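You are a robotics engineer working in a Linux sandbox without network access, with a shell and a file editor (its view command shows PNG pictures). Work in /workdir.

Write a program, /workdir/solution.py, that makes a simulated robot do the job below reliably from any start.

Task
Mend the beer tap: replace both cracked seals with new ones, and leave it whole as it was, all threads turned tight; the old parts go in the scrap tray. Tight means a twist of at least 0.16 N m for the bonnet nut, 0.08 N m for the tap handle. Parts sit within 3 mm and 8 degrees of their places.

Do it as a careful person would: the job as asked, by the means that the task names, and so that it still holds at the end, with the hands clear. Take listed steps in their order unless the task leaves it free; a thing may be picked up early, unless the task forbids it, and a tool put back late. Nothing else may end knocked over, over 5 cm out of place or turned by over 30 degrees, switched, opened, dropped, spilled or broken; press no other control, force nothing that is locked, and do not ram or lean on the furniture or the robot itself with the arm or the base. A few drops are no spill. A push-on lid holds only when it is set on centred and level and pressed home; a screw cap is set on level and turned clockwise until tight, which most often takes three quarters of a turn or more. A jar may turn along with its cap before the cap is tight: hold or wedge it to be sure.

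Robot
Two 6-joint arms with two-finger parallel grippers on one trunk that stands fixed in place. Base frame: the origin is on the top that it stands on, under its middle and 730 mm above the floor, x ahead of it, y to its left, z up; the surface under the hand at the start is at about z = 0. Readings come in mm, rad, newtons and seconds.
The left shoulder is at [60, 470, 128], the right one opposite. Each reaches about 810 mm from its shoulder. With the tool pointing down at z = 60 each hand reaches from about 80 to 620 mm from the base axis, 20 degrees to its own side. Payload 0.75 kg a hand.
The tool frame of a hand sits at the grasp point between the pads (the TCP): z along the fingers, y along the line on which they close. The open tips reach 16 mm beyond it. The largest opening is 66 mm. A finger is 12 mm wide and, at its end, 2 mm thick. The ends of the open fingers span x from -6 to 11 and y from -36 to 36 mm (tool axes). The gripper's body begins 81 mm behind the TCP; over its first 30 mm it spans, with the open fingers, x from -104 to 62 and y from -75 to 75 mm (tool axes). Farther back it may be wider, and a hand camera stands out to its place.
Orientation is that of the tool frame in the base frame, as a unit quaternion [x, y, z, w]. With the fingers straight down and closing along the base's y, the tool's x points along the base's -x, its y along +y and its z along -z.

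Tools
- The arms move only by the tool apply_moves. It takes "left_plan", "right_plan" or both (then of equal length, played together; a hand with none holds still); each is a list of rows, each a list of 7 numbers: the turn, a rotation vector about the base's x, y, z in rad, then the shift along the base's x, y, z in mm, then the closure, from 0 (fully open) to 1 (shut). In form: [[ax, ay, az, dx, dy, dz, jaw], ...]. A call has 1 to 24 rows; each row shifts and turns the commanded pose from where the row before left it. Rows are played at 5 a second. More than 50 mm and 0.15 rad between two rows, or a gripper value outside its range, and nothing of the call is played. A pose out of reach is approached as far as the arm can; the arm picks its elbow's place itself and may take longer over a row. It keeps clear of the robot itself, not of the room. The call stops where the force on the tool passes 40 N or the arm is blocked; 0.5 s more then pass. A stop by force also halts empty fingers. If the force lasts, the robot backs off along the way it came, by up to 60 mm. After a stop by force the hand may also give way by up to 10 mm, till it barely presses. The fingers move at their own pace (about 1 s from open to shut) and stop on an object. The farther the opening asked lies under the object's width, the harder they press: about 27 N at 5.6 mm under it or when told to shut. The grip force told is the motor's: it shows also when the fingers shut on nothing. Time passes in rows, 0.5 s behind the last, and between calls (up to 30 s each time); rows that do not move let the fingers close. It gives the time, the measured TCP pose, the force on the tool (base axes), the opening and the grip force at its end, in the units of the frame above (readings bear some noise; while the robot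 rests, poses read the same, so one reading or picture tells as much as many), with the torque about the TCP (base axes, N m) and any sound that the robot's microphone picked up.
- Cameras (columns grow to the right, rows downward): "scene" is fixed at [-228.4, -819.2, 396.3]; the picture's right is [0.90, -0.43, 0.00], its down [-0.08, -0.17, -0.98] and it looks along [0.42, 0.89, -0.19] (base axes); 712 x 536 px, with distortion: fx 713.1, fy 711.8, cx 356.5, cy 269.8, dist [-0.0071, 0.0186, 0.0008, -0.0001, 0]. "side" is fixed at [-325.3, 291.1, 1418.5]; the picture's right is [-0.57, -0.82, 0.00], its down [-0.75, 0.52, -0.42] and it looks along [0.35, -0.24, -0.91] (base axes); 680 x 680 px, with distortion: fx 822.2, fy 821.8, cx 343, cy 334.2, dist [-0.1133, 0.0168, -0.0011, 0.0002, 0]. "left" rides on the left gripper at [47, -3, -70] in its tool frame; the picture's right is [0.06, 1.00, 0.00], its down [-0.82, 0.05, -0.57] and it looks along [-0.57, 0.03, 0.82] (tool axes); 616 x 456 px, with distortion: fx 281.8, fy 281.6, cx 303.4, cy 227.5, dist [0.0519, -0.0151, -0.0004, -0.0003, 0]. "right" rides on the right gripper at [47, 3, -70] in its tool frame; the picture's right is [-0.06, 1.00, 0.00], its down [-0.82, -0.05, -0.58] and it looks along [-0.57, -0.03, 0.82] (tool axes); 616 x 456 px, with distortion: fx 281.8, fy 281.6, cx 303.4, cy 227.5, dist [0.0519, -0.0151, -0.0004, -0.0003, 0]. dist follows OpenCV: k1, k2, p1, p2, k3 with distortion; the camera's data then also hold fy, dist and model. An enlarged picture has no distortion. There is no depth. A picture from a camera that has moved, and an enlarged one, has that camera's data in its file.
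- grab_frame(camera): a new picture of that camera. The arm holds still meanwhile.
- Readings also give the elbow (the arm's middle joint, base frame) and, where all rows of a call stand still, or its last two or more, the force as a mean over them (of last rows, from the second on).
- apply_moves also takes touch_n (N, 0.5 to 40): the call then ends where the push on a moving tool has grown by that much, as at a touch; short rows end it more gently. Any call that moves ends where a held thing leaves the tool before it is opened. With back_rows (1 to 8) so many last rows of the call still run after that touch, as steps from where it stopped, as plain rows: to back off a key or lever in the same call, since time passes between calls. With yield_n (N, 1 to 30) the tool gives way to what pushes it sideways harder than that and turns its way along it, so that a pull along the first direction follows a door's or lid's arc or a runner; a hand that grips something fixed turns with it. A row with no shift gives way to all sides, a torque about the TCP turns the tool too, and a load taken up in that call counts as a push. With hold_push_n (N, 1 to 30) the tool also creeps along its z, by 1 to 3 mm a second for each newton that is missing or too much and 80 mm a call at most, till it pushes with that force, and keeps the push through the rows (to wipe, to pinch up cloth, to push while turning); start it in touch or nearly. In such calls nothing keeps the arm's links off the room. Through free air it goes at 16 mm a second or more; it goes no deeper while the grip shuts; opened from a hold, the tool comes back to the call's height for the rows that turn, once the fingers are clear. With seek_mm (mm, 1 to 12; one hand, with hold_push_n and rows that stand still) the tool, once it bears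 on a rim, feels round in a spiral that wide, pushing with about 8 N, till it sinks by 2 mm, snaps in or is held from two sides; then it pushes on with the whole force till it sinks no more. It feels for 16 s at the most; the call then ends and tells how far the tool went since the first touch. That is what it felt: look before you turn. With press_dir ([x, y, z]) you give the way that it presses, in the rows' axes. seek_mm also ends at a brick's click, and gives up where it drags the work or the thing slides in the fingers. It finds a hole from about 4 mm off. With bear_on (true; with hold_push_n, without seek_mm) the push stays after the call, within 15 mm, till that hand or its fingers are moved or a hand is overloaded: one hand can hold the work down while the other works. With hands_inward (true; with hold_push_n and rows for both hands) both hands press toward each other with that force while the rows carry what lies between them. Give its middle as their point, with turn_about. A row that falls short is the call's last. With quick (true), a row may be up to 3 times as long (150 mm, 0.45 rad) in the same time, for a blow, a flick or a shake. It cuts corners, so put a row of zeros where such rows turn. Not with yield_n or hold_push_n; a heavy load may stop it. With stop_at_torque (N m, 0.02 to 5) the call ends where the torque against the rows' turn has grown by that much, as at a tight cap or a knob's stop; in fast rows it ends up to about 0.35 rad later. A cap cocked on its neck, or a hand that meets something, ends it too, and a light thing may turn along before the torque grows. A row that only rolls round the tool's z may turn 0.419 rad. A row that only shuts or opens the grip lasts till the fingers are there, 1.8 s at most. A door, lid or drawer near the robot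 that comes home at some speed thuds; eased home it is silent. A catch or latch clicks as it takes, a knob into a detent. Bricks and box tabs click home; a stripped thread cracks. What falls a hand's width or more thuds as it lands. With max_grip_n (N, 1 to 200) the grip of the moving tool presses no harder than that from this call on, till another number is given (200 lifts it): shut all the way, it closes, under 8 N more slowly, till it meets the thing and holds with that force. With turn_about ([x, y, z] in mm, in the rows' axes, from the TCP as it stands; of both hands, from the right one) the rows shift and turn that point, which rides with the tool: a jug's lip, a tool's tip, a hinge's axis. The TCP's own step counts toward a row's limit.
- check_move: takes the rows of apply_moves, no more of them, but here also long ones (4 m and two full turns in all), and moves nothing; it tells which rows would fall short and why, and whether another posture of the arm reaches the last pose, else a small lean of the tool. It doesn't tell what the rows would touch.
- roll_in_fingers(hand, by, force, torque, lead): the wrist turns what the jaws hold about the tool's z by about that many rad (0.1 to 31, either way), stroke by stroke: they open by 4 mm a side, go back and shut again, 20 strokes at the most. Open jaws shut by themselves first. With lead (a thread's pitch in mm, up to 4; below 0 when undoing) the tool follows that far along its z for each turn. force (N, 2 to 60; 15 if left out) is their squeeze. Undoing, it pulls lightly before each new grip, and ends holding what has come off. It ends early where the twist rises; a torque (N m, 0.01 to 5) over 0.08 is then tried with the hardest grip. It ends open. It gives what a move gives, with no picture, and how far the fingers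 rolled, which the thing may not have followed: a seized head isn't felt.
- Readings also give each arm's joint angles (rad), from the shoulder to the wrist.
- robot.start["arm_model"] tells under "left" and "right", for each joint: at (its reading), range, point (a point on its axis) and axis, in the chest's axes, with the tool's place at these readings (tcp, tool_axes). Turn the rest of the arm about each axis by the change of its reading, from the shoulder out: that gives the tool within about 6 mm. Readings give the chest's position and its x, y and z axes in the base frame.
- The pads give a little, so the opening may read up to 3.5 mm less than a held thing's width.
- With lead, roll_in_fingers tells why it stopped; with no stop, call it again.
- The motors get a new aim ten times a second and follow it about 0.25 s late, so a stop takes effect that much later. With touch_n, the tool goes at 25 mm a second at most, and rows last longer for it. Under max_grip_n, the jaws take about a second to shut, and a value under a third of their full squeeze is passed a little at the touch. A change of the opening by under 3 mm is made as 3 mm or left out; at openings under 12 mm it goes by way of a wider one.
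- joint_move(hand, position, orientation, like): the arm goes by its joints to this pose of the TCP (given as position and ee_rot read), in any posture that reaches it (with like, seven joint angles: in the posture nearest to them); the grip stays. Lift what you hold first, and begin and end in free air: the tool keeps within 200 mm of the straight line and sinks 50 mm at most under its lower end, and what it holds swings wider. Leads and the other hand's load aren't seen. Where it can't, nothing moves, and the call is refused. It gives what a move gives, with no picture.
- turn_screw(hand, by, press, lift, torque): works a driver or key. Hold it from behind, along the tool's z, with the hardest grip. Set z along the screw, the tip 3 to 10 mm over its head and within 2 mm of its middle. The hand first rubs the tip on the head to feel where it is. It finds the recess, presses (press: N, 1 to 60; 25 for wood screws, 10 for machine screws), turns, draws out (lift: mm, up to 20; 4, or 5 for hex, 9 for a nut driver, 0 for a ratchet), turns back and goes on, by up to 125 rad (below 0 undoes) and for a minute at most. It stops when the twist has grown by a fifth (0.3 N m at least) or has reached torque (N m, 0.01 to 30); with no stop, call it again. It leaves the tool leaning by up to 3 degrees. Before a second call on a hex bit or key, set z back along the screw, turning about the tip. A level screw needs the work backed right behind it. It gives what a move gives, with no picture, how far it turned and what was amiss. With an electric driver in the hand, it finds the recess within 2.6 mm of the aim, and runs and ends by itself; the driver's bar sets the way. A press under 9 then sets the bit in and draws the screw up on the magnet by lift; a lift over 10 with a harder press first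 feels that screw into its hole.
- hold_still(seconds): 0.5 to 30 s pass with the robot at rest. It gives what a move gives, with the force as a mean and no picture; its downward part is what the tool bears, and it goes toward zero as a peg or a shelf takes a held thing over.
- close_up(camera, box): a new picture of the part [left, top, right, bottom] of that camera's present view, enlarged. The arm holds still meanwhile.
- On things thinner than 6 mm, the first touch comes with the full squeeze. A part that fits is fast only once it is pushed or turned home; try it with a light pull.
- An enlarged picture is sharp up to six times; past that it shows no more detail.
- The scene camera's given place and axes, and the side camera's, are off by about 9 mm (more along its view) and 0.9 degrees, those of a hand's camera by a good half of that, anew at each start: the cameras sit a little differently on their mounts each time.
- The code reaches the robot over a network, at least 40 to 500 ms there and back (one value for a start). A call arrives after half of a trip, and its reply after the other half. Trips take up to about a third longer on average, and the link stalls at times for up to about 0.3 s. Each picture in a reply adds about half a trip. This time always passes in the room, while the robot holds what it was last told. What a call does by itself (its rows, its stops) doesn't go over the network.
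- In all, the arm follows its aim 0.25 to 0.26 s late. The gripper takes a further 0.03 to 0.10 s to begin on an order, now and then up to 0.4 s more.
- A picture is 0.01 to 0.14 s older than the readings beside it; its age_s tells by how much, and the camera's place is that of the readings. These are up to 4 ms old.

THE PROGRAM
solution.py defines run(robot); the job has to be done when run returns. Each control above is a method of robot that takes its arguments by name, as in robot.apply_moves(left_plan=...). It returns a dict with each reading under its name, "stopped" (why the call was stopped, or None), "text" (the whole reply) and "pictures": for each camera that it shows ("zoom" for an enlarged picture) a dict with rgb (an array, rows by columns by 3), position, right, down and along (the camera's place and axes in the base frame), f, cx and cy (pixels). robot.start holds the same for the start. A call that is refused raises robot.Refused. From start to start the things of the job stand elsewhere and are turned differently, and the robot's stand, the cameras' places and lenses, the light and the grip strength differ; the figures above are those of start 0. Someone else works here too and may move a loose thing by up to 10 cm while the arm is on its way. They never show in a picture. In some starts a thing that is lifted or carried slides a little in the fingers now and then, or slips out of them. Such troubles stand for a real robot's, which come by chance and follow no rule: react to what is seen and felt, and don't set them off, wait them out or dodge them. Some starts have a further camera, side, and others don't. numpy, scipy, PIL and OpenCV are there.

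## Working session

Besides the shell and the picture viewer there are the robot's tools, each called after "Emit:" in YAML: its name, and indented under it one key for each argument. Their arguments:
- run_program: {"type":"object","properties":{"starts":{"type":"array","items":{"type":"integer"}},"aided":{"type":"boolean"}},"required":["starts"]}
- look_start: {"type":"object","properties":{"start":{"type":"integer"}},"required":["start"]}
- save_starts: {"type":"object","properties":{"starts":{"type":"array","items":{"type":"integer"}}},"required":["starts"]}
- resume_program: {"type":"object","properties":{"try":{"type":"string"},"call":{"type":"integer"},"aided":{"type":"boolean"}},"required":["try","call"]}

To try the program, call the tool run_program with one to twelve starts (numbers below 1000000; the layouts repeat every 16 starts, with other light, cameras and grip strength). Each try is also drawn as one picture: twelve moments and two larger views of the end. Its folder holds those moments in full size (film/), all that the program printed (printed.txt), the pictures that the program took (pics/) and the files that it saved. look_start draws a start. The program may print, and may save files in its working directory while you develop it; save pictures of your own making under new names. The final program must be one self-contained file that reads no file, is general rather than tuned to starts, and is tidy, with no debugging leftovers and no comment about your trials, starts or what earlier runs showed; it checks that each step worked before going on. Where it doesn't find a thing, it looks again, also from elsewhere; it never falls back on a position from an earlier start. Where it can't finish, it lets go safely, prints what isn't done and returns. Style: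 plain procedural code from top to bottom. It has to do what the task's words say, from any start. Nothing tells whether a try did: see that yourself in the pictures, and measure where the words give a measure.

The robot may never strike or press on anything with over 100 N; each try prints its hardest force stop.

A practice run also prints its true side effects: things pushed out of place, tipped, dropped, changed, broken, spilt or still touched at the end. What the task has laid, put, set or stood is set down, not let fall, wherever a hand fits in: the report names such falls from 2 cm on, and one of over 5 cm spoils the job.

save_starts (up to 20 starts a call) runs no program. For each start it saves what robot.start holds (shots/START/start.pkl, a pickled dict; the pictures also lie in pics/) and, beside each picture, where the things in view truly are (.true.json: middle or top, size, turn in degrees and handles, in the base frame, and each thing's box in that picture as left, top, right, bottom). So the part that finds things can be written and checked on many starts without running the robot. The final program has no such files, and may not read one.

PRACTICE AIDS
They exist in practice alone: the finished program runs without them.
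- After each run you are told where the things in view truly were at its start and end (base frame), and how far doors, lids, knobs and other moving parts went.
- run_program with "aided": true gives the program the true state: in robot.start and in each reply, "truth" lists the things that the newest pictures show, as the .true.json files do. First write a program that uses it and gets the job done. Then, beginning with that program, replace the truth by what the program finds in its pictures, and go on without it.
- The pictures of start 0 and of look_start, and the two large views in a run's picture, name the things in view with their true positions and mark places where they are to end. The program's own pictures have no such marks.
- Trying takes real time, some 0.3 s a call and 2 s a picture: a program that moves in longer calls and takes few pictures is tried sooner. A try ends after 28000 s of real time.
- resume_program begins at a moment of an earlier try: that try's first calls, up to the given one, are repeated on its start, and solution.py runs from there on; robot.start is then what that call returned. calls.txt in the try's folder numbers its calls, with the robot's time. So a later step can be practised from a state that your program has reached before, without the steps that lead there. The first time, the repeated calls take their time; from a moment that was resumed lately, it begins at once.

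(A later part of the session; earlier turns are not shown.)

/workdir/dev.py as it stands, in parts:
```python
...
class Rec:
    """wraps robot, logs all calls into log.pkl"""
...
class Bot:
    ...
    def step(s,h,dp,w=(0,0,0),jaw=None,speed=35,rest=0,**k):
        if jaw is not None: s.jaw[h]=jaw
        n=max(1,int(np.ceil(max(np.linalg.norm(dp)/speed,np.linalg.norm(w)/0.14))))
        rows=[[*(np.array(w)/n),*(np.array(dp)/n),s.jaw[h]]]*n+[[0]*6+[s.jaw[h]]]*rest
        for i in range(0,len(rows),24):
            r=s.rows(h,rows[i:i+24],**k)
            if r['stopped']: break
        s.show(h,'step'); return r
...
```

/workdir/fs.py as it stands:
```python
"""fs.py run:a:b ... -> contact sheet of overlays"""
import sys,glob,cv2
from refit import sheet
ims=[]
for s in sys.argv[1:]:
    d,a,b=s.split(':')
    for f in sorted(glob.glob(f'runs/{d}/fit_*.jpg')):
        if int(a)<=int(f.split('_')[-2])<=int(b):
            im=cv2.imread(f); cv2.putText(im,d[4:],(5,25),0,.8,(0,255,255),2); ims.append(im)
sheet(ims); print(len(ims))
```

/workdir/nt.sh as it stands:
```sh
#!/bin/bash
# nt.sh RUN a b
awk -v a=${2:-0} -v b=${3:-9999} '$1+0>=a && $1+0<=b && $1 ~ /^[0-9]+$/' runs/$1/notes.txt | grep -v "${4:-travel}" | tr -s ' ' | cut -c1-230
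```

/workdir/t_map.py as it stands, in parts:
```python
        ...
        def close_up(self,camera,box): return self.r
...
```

```bash
cd /workdir; cat lg.py dev.py devlog.py | head -120; for s in 1 10; do ./nt.sh 044_start$s 0 9999 | grep -v Traceback | tail -12; done
```

```text
import sys,pickle,numpy as np,re
d=sys.argv[1]; a,b=int(sys.argv[2]),int(sys.argv[3]); pat=sys.argv[4:] 
L=pickle.load(open(f'runs/{d}/log.pkl','rb')); base=int(open(f'runs/{d}/notes.txt').read().split()[0])
if ' == 0 ' in open(f'runs/{d}/notes.txt').readline(): base=0
for i,(n,k,r) in enumerate(L):
    c=base+i
    if not a<=c<=b: continue
    h='left' if 'left_plan' in k or k.get('camera')=='left' or k.get('hand')=='left' else 'right'
    s=f'{c} {n[:5]} {h[0]}'
    if n=='apply_moves':
        P=np.array(k[h+'_plan']); s+=' %d d%s j%.2f'%(len(P),P[:,3:6].sum(0).round(1),P[-1,6])+''.join(f' {x}={v}' for x,v in k.items() if 'plan' not in x)
    if h+'_position' in r: s+=f" p{r[h+'_position']} F{r[h+'_wrist_force']} M{r[h+'_moment'][2]} g{r[h+'_finger_gap']}/{r[h+'_finger_force']} q{r[h+'_joint angles'][6]:.2f} {r['stopped'] or ''} {r.get('sound') or ''}"
    if n=='close_up' and pat: s+=' '+str([(t['name'],t.get('centre'),t.get('yaw'),t.get('tilt')) for t in r.get('truth',[]) if any(p in t['name'] for p in pat)])
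    print(s.replace(', ',','))
"""Development helpers (not part of the final program)."""
import numpy as np, pickle, time
from scipy.spatial.transform import Rotation as Ro
np.set_printoptions(precision=2,suppress=True,linewidth=160)
def rot(v): return Ro.from_rotvec(v).as_matrix()
def vec(R): return Ro.from_matrix(R).as_rotvec()
def down(yaw): return rot([0,0,yaw])@np.diag([-1.,1,-1])
class Rec:
    """wraps robot, logs all calls into log.pkl"""
    def __init__(s,robot):
        s.robot=robot; s.start=robot.start; s.Refused=robot.Refused; s.log=[('start',{},robot.start)]
    def __getattr__(s,name):
        f=getattr(s.robot,name)
        def g(**k):
            r=f(**k); s.log.append((name,k,r)); return r
        return g
    def save(s):
        import cv2
        out=[]
        for n,k,r in s.log:
            r=dict(r); r['pictures']={c:{**p,'rgb':cv2.imencode('.png',p['rgb'])[1]} for c,p in r.get('pictures',{}).items()}
            out.append((n,k,r))
        pickle.dump(out,open('log.pkl','wb'))
def load(d):
    import cv2
    L=pickle.load(open(d+'/log.pkl','rb'))
    for n,k,r in L:
        for c,p in r.get('pictures',{}).items(): p['rgb']=cv2.imdecode(p['rgb'],1)
    return L
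class Bot:
    def __init__(s,robot):
        s.robot=robot; s.r=robot.start; s.jaw={'left':0.,'right':0.}; s.v=True
    def pose(s,h): return np.array(s.r[h+'_position']),Ro.from_quat(s.r[h+'_ee_rot']).as_matrix()
    def show(s,h,tag=''):
        r=s.r
        if s.v: print(tag,r['t'],r[h+'_position'],np.degrees(vec(s.pose(h)[1]@down(0).T)),'F',r[h+'_wrist_force'],r[h+'_moment'],'gap',r[h+'_finger_gap'],r[h+'_finger_force'],r['stopped'],r.get('sound',''))
    def rows(s,h,rows,**k):
        s.r=s.robot.apply_moves(**{h+'_plan':[[float(x) for x in q] for q in rows]},**k); return s.r
    def step(s,h,dp,w=(0,0,0),jaw=None,speed=35,rest=0,**k):
        if jaw is not None: s.jaw[h]=jaw
        n=max(1,int(np.ceil(max(np.linalg.norm(dp)/speed,np.linalg.norm(w)/0.14))))
        rows=[[*(np.array(w)/n),*(np.array(dp)/n),s.jaw[h]]]*n+[[0]*6+[s.jaw[h]]]*rest
        for i in range(0,len(rows),24):
            r=s.rows(h,rows[i:i+24],**k)
            if r['stopped']: break
        s.show(h,'step'); return r
    def go(s,h,p,R,jaw=None,**k):
        q,Q=s.pose(h); return s.step(h,np.array(p)-q,vec(R@Q.T),jaw,**k)
    def zoom(s,cam,box): return s.robot.close_up(camera=cam,box=[int(round(b)) for b in box])['pictures']['zoom']
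    def grab(s,cam): return s.robot.grab_frame(camera=cam)['pictures'][cam]
def proj(c,p):
    d=np.array(p,float)-c['position']; z=d@c['along']
    return np.stack([c['cx']+c['f']*(d@c['right'])/z, c['cy']+c['f']*(d@c['down'])/z],-1)
def truth(robot,names=('tap handle','tap lever','bonnet nut','cracked seal')):
    for n,k,r in robot.log[::-1]:
        if 'truth' in r:
            print('   ',[(t['name'],t['centre'],t['yaw'],t['tilt']) for t in r['truth'] if any(x in t['name'] for x in names) and 'centre' in t]); return
def txt(r): print('   TXT',[l for l in r['text'].split('\n') if not l.startswith(('t:','left_','chest','right_','right joints','left joints'))])
# ---- kinematics (j: waist, shoulder, elbow, roll, pitch, roll) all with right-arm sign convention
L1=np.hypot(300,60); A1=np.arctan2(60,300); L2=300.; L3=199.7
def ik(h,p,R):
    w=np.array(p)-L3*R[:,2]-[60,470 if h=='left' else -470,128]
    q1=np.arctan2(w[1],w[0]); r=np.hypot(w[0],w[1]); d=np.hypot(r,w[2])
    e=np.arccos(np.clip((d*d-L1*L1-L2*L2)/(2*L1*L2),-1,1))
    q2=np.arctan2(r,w[2])-np.arctan2(L2*np.sin(e),L1+L2*np.cos(e))
    F=rot([0,0,q1])@rot([0,q2+e,0]); M=F.T@R
    q5=np.arccos(M[2,2]); q4=np.arctan2(M[1,2],M[0,2]); q6=np.arctan2(M[2,1],-M[2,0])
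    return np.array([q1,q2,e,q4,q5,q6])
def fk(h,q):
    F=rot([0,0,q[0]])@rot([0,q[1],0]); G=F@rot([0,q[2],0]); R=G@rot([0,0,q[3]])@rot([0,q[4],0])@rot([0,0,q[5]])
    return np.array([60,470 if h=='left' else -470,128])+L1*F[:,2]+L2*G[:,2]+L3*R[:,2],R
class Bot2(Bot):
    """tracks the commanded pose"""
    def __init__(s,robot,cmd=None):
        super().__init__(robot); s.cmd={h:s.pose(h) for h in ('left','right')}
        if cmd: s.cmd.update(cmd)
    def rows(s,h,rows,**k):
        for i in range(0,len(rows),24):
            r=super().rows(h,rows[i:i+24],**k); p,R=s.cmd[h]
            for q in rows[i:i+24]: p=p+q[3:6]; R=rot(q[:3])@R
            s.cmd[h]=s.pose(h) if r['stopped'] else (p,R)
            if r['stopped']: break
        return r
    def to(s,h,p,R,jaw=None,**k):
        q,Q=s.cmd[h]; return s.step(h,np.array(p)-q,vec(R@Q.T),jaw,**k)
    def roll(s,h,a,jaw,dz=0):
        ax=-s.cmd[h][1][:,2]; n=int(np.ceil(abs(a)/0.4))
        return [[*(ax*a/n),0,0,dz/n,jaw]]*n
    def dump(s): pickle.dump((s.cmd,s.jaw),open('cmd.pkl','wb'))
    def restore(s,d): s.cmd,s.jaw=pickle.load(open(f'/workdir/runs/{d}/cmd.pkl','rb'))
def stay(jaw,n=1): return [[0]*6+[jaw]]*n
def cmd_at(B,d,prev,ncalls):
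    """commanded pose after the first ncalls of run d (resumed from run prev)"""
    B.restore(prev)
    for n,k,r in load('/workdir/runs/'+d)[1:1+ncalls]:
        if n!='apply_moves': continue
        for h in ('left','right'):
            if h+'_plan' in k:
                p,R=B.cmd[h]
                for q in k[h+'_plan']: p=p+q[3:6]; R=rot(q[:3])@R; B.jaw[h]=q[6]
                B.cmd[h]=(np.array(r[h+'_position']),Ro.from_quat(r[h+'_ee_rot']).as_matrix()) if r['stopped'] else (p,R)
import numpy as np, cv2, pickle
LINES=[]; IMS=[]; ROBOT=[None]; ON=[False]
def fmt(x):
    if isinstance(x,np.ndarray): return '['+' '.join(('%.1f'%v) for v in x.ravel())+']'
    if isinstance(x,float): return '%.2f'%x
218 part cracked seal 0.62 [0.0 -1.0 -1.2] [0.1 -0.0 0.0]
218 TRUTH [(w seal,215,105,5,67,0),( lever,231,356,175,-91,1),(w seal,203,-21,13,-179,0),(et nut,239,-115,20,-123,0),(handle,120,-125,35,-171,0),(d seal,190,-262,9,-113,0),(d seal,166,-221,9,-93,0)]
218 == 7 step_new_lower
218 TAKE right new seal
219 grip 8.84 [8.0 0.0 -0.0 -89.9]
221 loose 0.87 [214.6 108.3 0.9] 3 [0.9 0.9 0.4 0.6 0.6 0.6 0.5 0.4 0.8 0.5 0.0 0.0 0.0 0.0 0.0 0.0]
224 settled 0 [-0.7 0.1 3.7] lag [-1.9 1.0 3.2] elbow 0.65 [0.3 -0.0 0.2]
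225 part new seal 0.72 [0.2 -0.6 -0.2] [0.2 0.1 -0.0]
228 settled 2 [-0.4 -0.3 -0.5] lag [-2.3 1.9 5.7] elbow 0.68 [-0.0 -0.1 -0.3]
230 gap 23.40
232 part new seal 0.00 [0.0 0.2 -0.1] [0.0 -0.0 -0.0]
232 in hand [3.4 0.0 18.2] [-0.0 -7.9 0.0]
223 TRUTH [(w seal,354,111,11,109,36),( lever,227,358,178,-96,1),(w seal,145,49,5,-161,0),(et nut,361,209,20,27,0),(handle,189,137,35,-29,0),(d seal,289,-179,9,-47,0)]
223 == 7 step_new_lower
223 TAKE right new seal
224 grip 8.51 [-0.0 8.0 0.0 0.0]
226 tap right 0.84 116 [-1.8 -0.6 -0.1] [-0.6 0.5 -0.7]
227 loose 0.90 [145.9 48.3 -0.8] 3 [0.9 0.9 0.9 0.4 0.4 0.6 0.6 0.5 0.4 0.6 0.0 0.0 0.0 0.0 0.0 0.0]
230 settled 0 [0.8 0.5 2.3] lag [-1.4 2.7 2.5] elbow 0.93 [0.3 -0.0 -0.2]
231 part new seal 0.67 [0.1 -0.3 0.2] [-0.1 0.2 0.0]
235 settled 3 [-0.2 0.2 0.5] lag [-2.4 3.4 3.8] elbow 0.94 [-0.0 -0.0 -0.1]
237 gap 23.40
239 part new seal 0.00 [-1.1 -0.0 -0.3] [0.0 -0.0 0.0]
239 in hand [3.1 0.0 18.6] [-0.0 -7.8 0.0]
```

```bash
cd /workdir; python lg.py 044_start1 227 232 "new seal"; python lg.py 044_start10 235 239 "new seal"; python lg.py 044_start0 0 999 | tail -8; ls runs | tail -12; ./nt.sh $(ls runs | grep ^043) 0 9999 | grep -A12 "TAKE.*new" | head -40
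```

```text
227 apply r 10 d[-0.4  0.5  1.3] j0.38 p[209.8,103.6,18.8] F[4.0,12.5,8.3] M-0.1 g41.2/0.0 q2.81  
228 apply r 10 d[0.2 0.5 1.4] j0.38 p[210.6,104.9,21.7] F[2.4,4.2,3.4] M0.03 g41.4/0.1 q2.80  
229 apply r 2 d[0. 0. 0.] j0.65 max_grip_n=200 p[210.3,103.9,19.5] F[2.7,6.0,3.4] M0.04 g23.4/0.1 q2.80  
230 apply r 2 d[0. 0. 0.] j0.65 max_grip_n=200 p[210.2,103.8,19.3] F[0.5,5.3,3.1] M0.02 g23.4/0.0 q2.80  
231 apply r 6 d[-0.2 -1.  47.8] j0.65 p[209.1,100.6,47.7] F[0.7,3.4,-7.1] M-0.03 g23.4/0.0 q2.81  
232 close r [('new seal',[213.0,104.0,5.0],68.0,0),('new seal',[203.0,-21.0,13.0],-179.0,0)]
235 apply r 10 d[-0.   0.4  1. ] j0.38 p[151.8,49.7,16.3] F[0.6,1.8,4.1] M0.04 g41.3/0.1 q1.38  
236 apply r 2 d[0. 0. 0.] j0.65 max_grip_n=200 p[152.3,49.4,15.8] F[0.8,2.6,4.0] M-0.01 g23.4/0.1 q1.38  
237 apply r 2 d[0. 0. 0.] j0.65 max_grip_n=200 p[152.2,49.2,15.3] F[2.0,1.5,3.9] M-0.03 g23.4/0.1 q1.38  
238 apply r 6 d[ 0.5 -0.6 48.8] j0.65 p[151.2,46.0,45.1] F[0.2,1.6,-7.1] M-0.03 g23.4/0.0 q1.39  
239 close r [('new seal',[354.0,111.0,11.0],109.0,36),('new seal',[144.0,43.0,5.0],-158.0,0)]
201 close r
202 apply r 8 d[-0.8 -0.  -9.9] j0.38 p[135.9,-50.3,103.4] F[1.3,1.9,4.3] M0.06 g41.4/0.1 q1.11  
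203 apply r 9 d[-0.4  0.2  0.2] j0.38 p[135.9,-49.9,103.0] F[1.9,2.6,4.5] M0.06 g41.4/0.0 q1.11  
204 apply r 9 d[-0.4  0.   0.4] j0.38 p[135.4,-49.8,102.1] F[2.3,3.7,3.0] M0.08 g41.4/0.0 q1.12  
205 apply r 2 d[0. 0. 0.] j0.65 max_grip_n=200 p[135.5,-49.3,101.7] F[0.6,-0.9,0.0] M-0.22 g24.9/7.6 q1.12  
206 apply r 2 d[0. 0. 0.] j0.65 max_grip_n=200 p[135.5,-49.3,101.7] F[-1.2,-1.1,0.1] M-0.22 g24.9/8.1 q1.12  
207 apply r 5 d[ 0.3  0.5 38.7] j0.65 p[135.2,-51.6,123.6] F[-1.7,-4.7,-1.3] M-0.19 g22.0/0.0 q1.16 stopped in row 4 (right hand): the held thing left the tool; the commanded pose is now the measured one 
208 close r
038_start14
039_start14
040_start14
041_start14
042_start14
043_start14
044_start0
044_start1
044_start10
044_start3
044_start6
044_start9
```

```bash
cd /workdir; grep -l "TAKE.*new" runs/04[0-3]*/notes.txt runs/03*/notes.txt; for r in 042_start14 043_start14; do ./nt.sh $r 0 9999 | grep -A12 "TAKE.*new" | grep "gap\|TAKE\|hand\|grip"; python lg.py $r 0 999 | grep "j0.65" | head -8; done
```

```text
runs/031_start14/notes.txt
runs/035_start14/notes.txt
runs/037_start14/notes.txt
runs/038_start14/notes.txt
```

```bash
cd /workdir; for r in 037_start14 038_start14; do ./nt.sh $r 0 9999 | grep -A12 "TAKE.*new" | grep "gap\|TAKE\|hand\|grip\|settled"; python lg.py $r 0 999 | grep "j0.65" | head -6; done; python fs.py 044_start1:221:232 044_start10:227:239
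```

```text
262 TAKE left new seal
263 grip 7.82 [-8.3 8.2 0.0 45.0]
262 TAKE left new seal
263 grip 7.82 [-8.3 8.2 0.0 45.0]
265 grip 7.49 [-4.0 6.9 0.0 30.0]
271 settled 1 [-0.5 -1.5 0.7] lag [0.4 -1.9 -0.2] elbow 1.88 [-0.2 0.2 -0.0]
276 settled 3 [-0.3 -0.6 0.2] lag [0.6 -2.7 -0.4] elbow 1.90 [-0.2 0.1 0.1]
278 gap 21.60
280 in hand [1.9 0.1 19.9] [0.0 -7.4 0.0]
282 in hand [1.9 0.1 19.8] [0.1 -7.0 0.0]
277 apply l 2 d[0. 0. 0.] j0.65 max_grip_n=200 p[41.3,116.1,18.5] F[-0.5,-2.2,3.2] M-0.06 g21.6/2.3 q2.01  
278 apply l 2 d[0. 0. 0.] j0.65 max_grip_n=200 p[41.3,116.1,18.4] F[-0.2,-2.9,3.9] M-0.07 g21.6/2.8 q2.01  
279 apply l 6 d[ 0.3 -1.  49.9] j0.65 p[41.8,119.7,58.1] F[0.0,-1.2,-8.0] M-0.01 g21.6/2.2 q2.02  
281 apply l 16 d[ 136.1 -164.4  109.3] j0.65 p[177.5,-48.2,170.8] F[-4.2,18.4,-5.4] M-0.01 g21.6/2.1 q2.89  
284 apply l 6 d[-0.1 -0.4 -5.1] j0.65 p[177.6,-50.7,169.7] F[0.2,-3.1,4.7] M0.03 g21.4/2.7 q2.90  
285 apply l 8 d[-0.2  1.   1.9] j0.65 p[177.8,-49.6,165.9] F[2.9,-12.6,3.8] M0.02 g21.6/2.4 q2.90  
6
```

View /workdir/tmp/m.png

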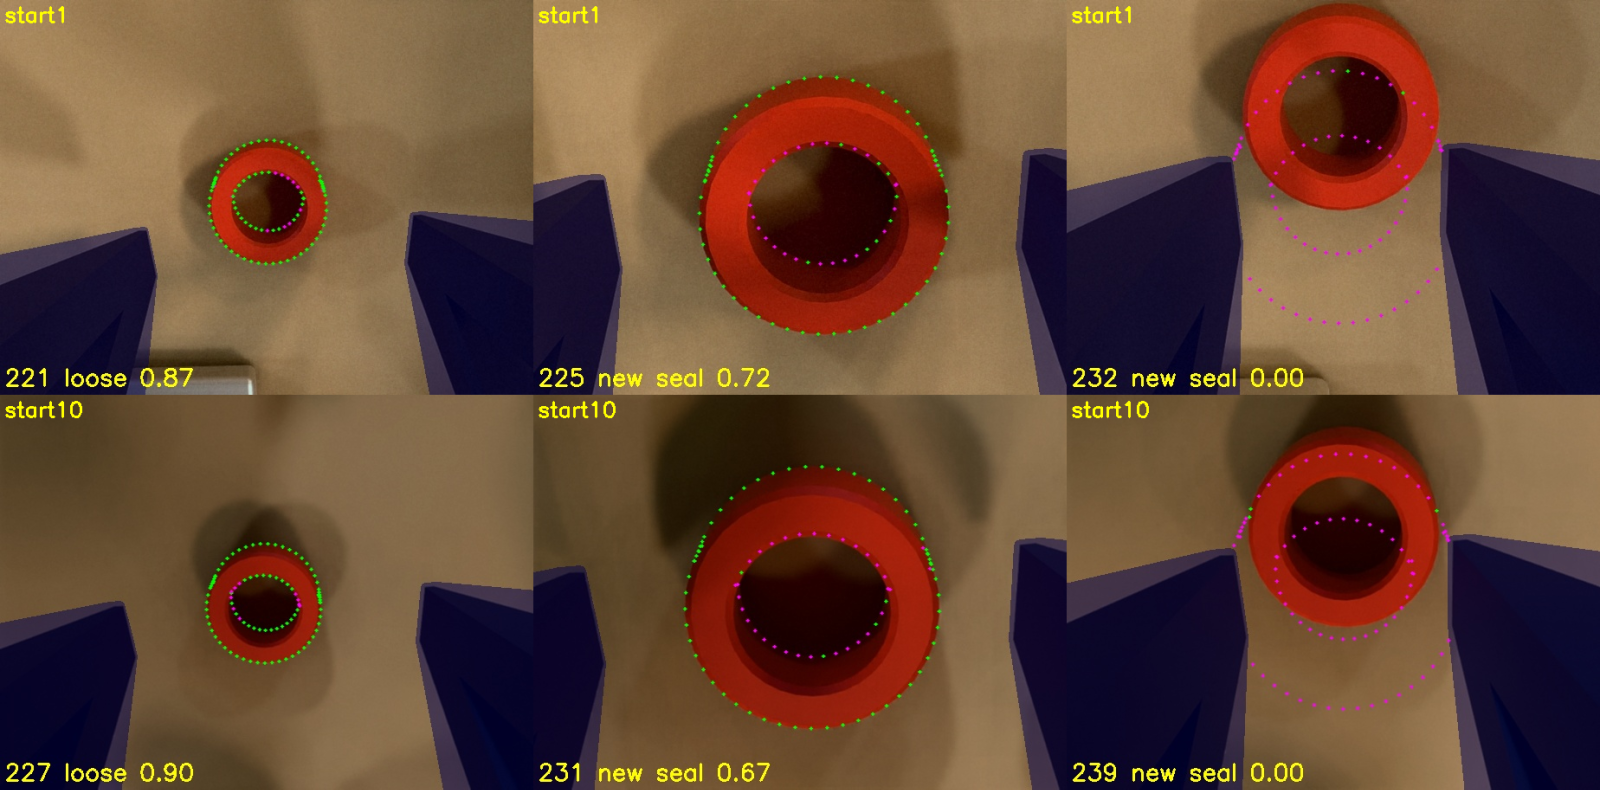

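```bash
cd /workdir; cat > solution.py <<'EOT'
import sys; sys.path.insert(0,'/workdir')
import dev, numpy as np, cv2
def run(robot):
    R=dev.Rec(robot); B=dev.Bot(R); B.jaw['right']=1-23/66
    ims=[]
    def pic():
        r=R.close_up(camera='right',box=[220,140,400,273]); ims.append(r['pictures']['zoom']['rgb'][...,::-1])
        print([(t['centre'],t['tilt']) for t in r.get('truth',[]) if 'new seal' in t['name']])
    pic()
    for g in (20,17):
        B.step('right',(0,0,0),jaw=1-g/66,rest=2); pic()
    cv2.imwrite('/workdir/tmp/m.png',np.hstack([cv2.resize(i,(520,385)) for i in ims]))
EOT
head -3 runs/044_start10/calls.txt; sed -n 236,240p runs/044_start10/calls.txt
```

```text
1 1.6 s joint_move
2 3.5 s joint_move
3 5.7 s apply_moves
236 400.1 s apply_moves
237 401.1 s apply_moves
238 402.9 s apply_moves
239 403.0 s close_up
```

Emit:
resume_program:
  try: "044_start10"
  call: 237
  aided: true

```text
start 10: the program ran to its end; ended at 405 s after 5 calls; force stops 0; side effects: tap lever is still touched; tap washer is still touched; picture: runs/045_start10/film.png
truly, at the start (base frame, mm): new seal middle [354.0, 111.0, 11.0], turned 109.0 degrees; tap lever middle [275.0, 50.0, 109.0], turned -90.0 degrees; new seal middle [145.0, 49.0, 5.0], turned -161.0 degrees; bonnet nut middle [275.0, 50.0, 103.0], turned -90.0 degrees; tap handle middle [275.0, 50.0, 175.0], turned -90.0 degrees; tap scrap top [275.0, -165.0, 4.0], turned -58.0 degrees; scrap tray middle [275.0, -165.0, 13.0], turned -58.0 degrees; spares block middle [238.0, 242.0, 8.0], turned -58.0 degrees; leaflet middle [542.0, 112.0, 133.0], turned -93.0 degrees
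truly, at the end (base frame, mm): new seal middle [354.0, 111.0, 11.0], turned 109.0 degrees; tap lever middle [227.0, 359.0, 178.0], turned -96.0 degrees; new seal middle [144.0, 48.0, 5.0], turned -158.0 degrees; bonnet nut middle [361.0, 209.0, 20.0], turned 27.0 degrees; tap handle middle [189.0, 137.0, 35.0], turned -29.0 degrees; cracked seal middle [265.0, -136.0, 9.0], turned -17.0 degrees; tap scrap top [275.0, -165.0, 4.0], turned -58.0 degrees; spares block middle [238.0, 242.0, 8.0], turned -58.0 degrees; scrap tray middle [275.0, -165.0, 13.0], turned -58.0 degrees; leaflet middle [542.0, 112.0, 133.0], turned -93.0 degrees
[([354.0, 111.0, 11.0], 36), ([144.0, 48.0, 5.0], 0)]
step 402.7 [151.8, 49.4, 14.9] [-0.92  4.47 -2.52] F [2.2, 6.5, 5.9] [-0.45, -0.02, 0.08] gap 19.5 3.3 None 
[([354.0, 111.0, 11.0], 36), ([144.0, 48.0, 5.0], 0)]
step 404.4 [151.7, 49.3, 14.8] [-1.03  4.36 -2.41] F [-1.9, -10.1, 4.1] [0.32, 0.1, -0.07] gap 18.3 4.5 None 
[([354.0, 111.0, 11.0], 36), ([144.0, 48.0, 5.0], 0)]
```

View /workdir/tmp/m.png

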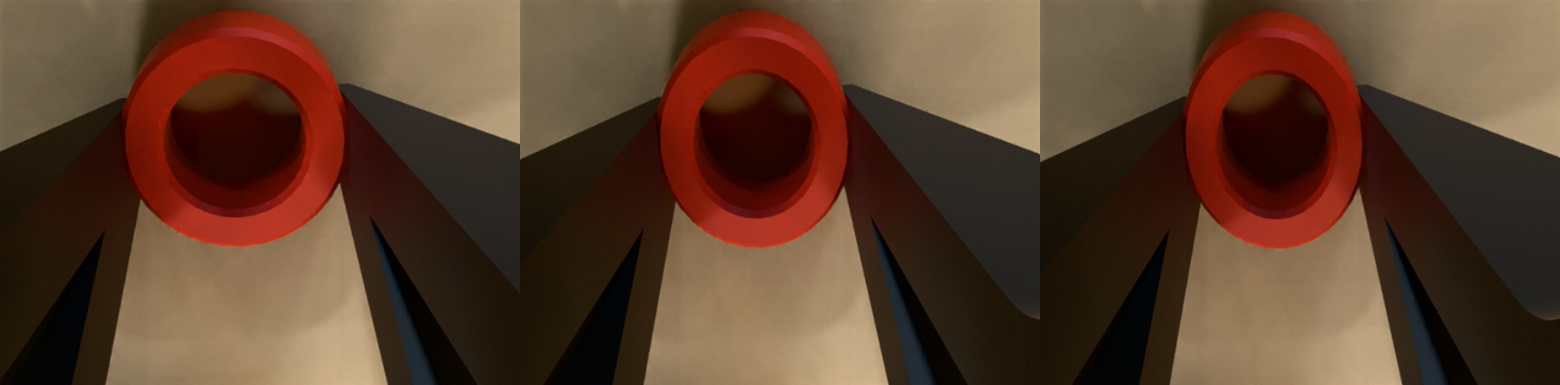

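```bash
cd /workdir; cat > solution.py <<'EOT'
import sys; sys.path.insert(0,'/workdir')
import dev, numpy as np, cv2
def run(robot):
    R=dev.Rec(robot); B=dev.Bot(R); B.v=False
    def t(jaw,n):
        B.step('right',(0,0,0),jaw=1-41/66,rest=1,max_grip_n=200); o=[]
        for i in range(4):
            r=B.step('right',(0,0,0),jaw=jaw,rest=1,max_grip_n=n); o.append((r['right_finger_gap'],r['right_finger_force']))
        print(round((1-jaw)*66,1),n,o)
    for n in (1,1.5,2,2,2.5): t(1,n)
    for g in (23,22.5,22,22,21.5,21): t(1-g/66,200)
    for g in (22,21): t(1-g/66,3)
EOT
```

```text
(no output)
```

Emit:
resume_program:
  try: "044_start10"
  call: 237
  aided: false

```text
start 10: the program ran to its end; ended at 500 s after 65 calls; force stops 0; side effects: tap lever is still touched; picture: runs/046_start10/film.png
truly, at the start (base frame, mm): new seal middle [354.0, 111.0, 11.0], turned 109.0 degrees; tap lever middle [275.0, 50.0, 109.0], turned -90.0 degrees; new seal middle [145.0, 49.0, 5.0], turned -161.0 degrees; bonnet nut middle [275.0, 50.0, 103.0], turned -90.0 degrees; tap handle middle [275.0, 50.0, 175.0], turned -90.0 degrees; tap scrap top [275.0, -165.0, 4.0], turned -58.0 degrees; scrap tray middle [275.0, -165.0, 13.0], turned -58.0 degrees; spares block middle [238.0, 242.0, 8.0], turned -58.0 degrees; leaflet middle [542.0, 112.0, 133.0], turned -93.0 degrees
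truly, at the end (base frame, mm): new seal middle [354.0, 111.0, 11.0], turned 109.0 degrees; tap lever middle [226.0, 359.0, 178.0], turned -97.0 degrees; new seal middle [143.0, 48.0, 5.0], turned -158.0 degrees; bonnet nut middle [361.0, 209.0, 20.0], turned 27.0 degrees; tap handle middle [189.0, 137.0, 35.0], turned -29.0 degrees; cracked seal middle [289.0, -179.0, 9.0], turned -47.0 degrees; cracked seal middle [265.0, -136.0, 9.0], turned -17.0 degrees; tap scrap top [275.0, -165.0, 4.0], turned -58.0 degrees; spares block middle [238.0, 242.0, 8.0], turned -58.0 degrees; scrap tray middle [275.0, -165.0, 13.0], turned -58.0 degrees; leaflet middle [542.0, 112.0, 133.0], turned -93.0 degrees
0 1 [(22.6, 1.0), (22.6, 1.3), (22.6, 1.7), (22.6, 1.0)]
0 1.5 [(37.8, 1.0), (37.8, 1.0), (37.8, 1.2), (37.8, 0.4)]
0 2 [(30.0, 3.0), (29.6, 2.3), (29.6, 2.6), (29.6, 2.6)]
0 2 [(19.1, 3.1), (19.5, 3.4), (19.5, 4.5), (19.5, 3.6)]
0 2.5 [(30.0, 1.6), (30.0, 1.5), (27.3, 3.3), (26.9, 2.4)]
23.0 200 [(22.6, 0.7), (22.6, 1.1), (22.6, 0.3), (22.6, 0.5)]
22.5 200 [(20.7, 1.9), (20.7, 1.7), (20.7, 1.8), (20.7, 1.6)]
22.0 200 [(22.2, 0.9), (22.2, 1.0), (22.2, 1.5), (22.2, 1.3)]
22.0 200 [(22.2, 0.7), (22.2, 0.1), (22.2, 0.5), (22.2, 0.2)]
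21.5 200 [(21.4, 1.3), (21.4, 1.5), (21.4, 0.8), (21.4, 1.3)]
21.0 200 [(19.9, 2.9), (19.9, 1.8), (19.9, 2.5), (19.9, 3.1)]
22.0 3 [(20.3, 1.9), (20.3, 2.2), (20.3, 1.3), (20.3, 2.3)]
21.0 3 [(32.4, 2.0), (32.4, 2.0), (23.8, 3.1), (23.4, 2.8)]
```

```bash
cd /workdir; sed -n 8,60p devlog.py; cat refit.py | head -30; ls runs/044_start10 | head -50 | tr '\n' ' '
```

```text
def note(*a): LINES.append('%d '%ncalls()+' '.join(map(fmt,a)))
def keep(v,label,thing=None,T=None,extra=None):
    if not ON[0]: return
    pickle.dump(dict(rgb=cv2.imencode('.png',v.rgb)[1],hidden=cv2.imencode('.png',v.hidden)[1],f=v.f,centre=v.centre,pose=v.pose,label=label,name=thing.name,prior=thing.pose,T=T,extra=extra,call=getattr(v,'call',None)),open('view_%04d_%d.pkl'%(ncalls(),len(IMS)),'wb'))
    im=v.rgb.copy(); im[v.hidden>0]=im[v.hidden>0]//2+np.array([0,0,40],np.uint8)
    for uv,found in getattr(v,'debug',[])[-1:]:
        for p,f in zip(uv,found): cv2.circle(im,tuple((p*16).astype(int)),24,(0,255,0) if f else (255,0,255),-1,cv2.LINE_AA,4)
    cv2.putText(im,'%d %s'%(ncalls(),label),(5,445),0,.9,(255,255,0),2)
    cv2.imwrite('fit_%04d_%d.jpg'%(ncalls(),len(IMS)),im[...,::-1]); IMS.append(label)
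def flush(): open('notes.txt','w').write('\n'.join(LINES)+'\n')
"""refit.py 'glob of view files' name  -> refit with the present models, contact sheet"""
import sys,glob,pickle,cv2,numpy as np,tap
from tap import *
np.set_printoptions(precision=2,suppress=True,linewidth=200)
MK={'tap handle':make_handle,'bonnet nut':make_nut,'lever':make_lever,'tap':make_tap,'new seal':lambda p:make_seal('new seal',p,RED),'cracked seal':lambda p:make_seal('cracked seal',p,DARK)}
def load(f):
    d=pickle.load(open(f,'rb')); rgb=cv2.imdecode(d['rgb'],1)
    r,g,b=cv2.split(cv2.GaussianBlur(rgb.astype(np.float32),(0,0),0.8))
    v=SimpleNamespace(**{**d,'rgb':rgb,'hidden':cv2.imdecode(d['hidden'],0),'file':f},channels=cv2.merge([(r+g+b)/280,2*(r-b)/(r+b+30),2*(r-g)/(r+g+30)]))
    return v
def again(t):
    n=MK[t.name](t.pose); n.squash=getattr(t,'squash',1.0); n.seat=getattr(t,'seat',None); return n
def rebuilt(v):
    thing,others,spread,pivot,slide=v.call
    if thing.name=='tap':
        parts=[]
        for name,(_,T) in zip(v.extra,thing.lathes[2:]): p=MK[name](frame()); p.seat=T[2,3]; parts.append(p)
        t=assembly(thing.pose,parts)
    else: t=again(thing)
    return t,[again(o) for o in others],spread,pivot,slide
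def draw(v,label):
    im=(255*(v.rgb/255.)**0.7).astype(np.uint8); im[v.hidden>0]=im[v.hidden>0]//2+np.array([0,0,40],np.uint8)
    for uv,found in getattr(v,'debug',[])[-1:]:
        for p,f in zip(uv,found): cv2.circle(im,tuple((p*16).astype(int)),20,(0,255,0) if f else (255,0,255),-1,cv2.LINE_AA,4)
    cv2.putText(im,label,(5,445),0,.8,(255,255,0),2); return im[...,::-1]
def sheet(ims,cols=None):
    cols=cols or (2 if len(ims)<=4 else 3 if len(ims)<=9 else 4 if len(ims)<=16 else 5)
    ims=ims+[ims[0]*0]*(-len(ims)%cols); m=np.vstack([np.hstack(ims[i:i+cols]) for i in range(0,len(ims),cols)])
    s=min(1,1600/m.shape[1]); cv2.imwrite('tmp/m.png',cv2.resize(m,None,fx=s,fy=s,interpolation=cv2.INTER_AREA))
def views(pat,name):
calls.txt film film.png fit_0022_0.jpg fit_0022_1.jpg fit_0022_2.jpg fit_0022_3.jpg fit_0022_4.jpg fit_0022_5.jpg fit_0022_6.jpg fit_0022_7.jpg fit_0022_8.jpg fit_0022_9.jpg fit_0025_10.jpg fit_0028_11.jpg fit_0031_12.jpg fit_0032_13.jpg fit_0037_14.jpg fit_0038_15.jpg fit_0078_16.jpg fit_0082_17.jpg fit_0089_18.jpg fit_0092_19.jpg fit_0093_20.jpg fit_0097_21.jpg fit_0098_22.jpg fit_0132_23.jpg fit_0135_24.jpg fit_0142_25.jpg fit_0146_26.jpg fit_0147_27.jpg fit_0153_28.jpg fit_0154_29.jpg fit_0164_30.jpg fit_0168_31.jpg fit_0175_32.jpg fit_0179_33.jpg fit_0180_34.jpg fit_0184_35.jpg fit_0185_36.jpg fit_0195_37.jpg fit_0199_38.jpg fit_0200_39.jpg fit_0205_40.jpg fit_0206_41.jpg fit_0212_42.jpg fit_0216_43.jpg fit_0223_44.jpg fit_0226_45.jpg fit_0227_46.jpg 
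```

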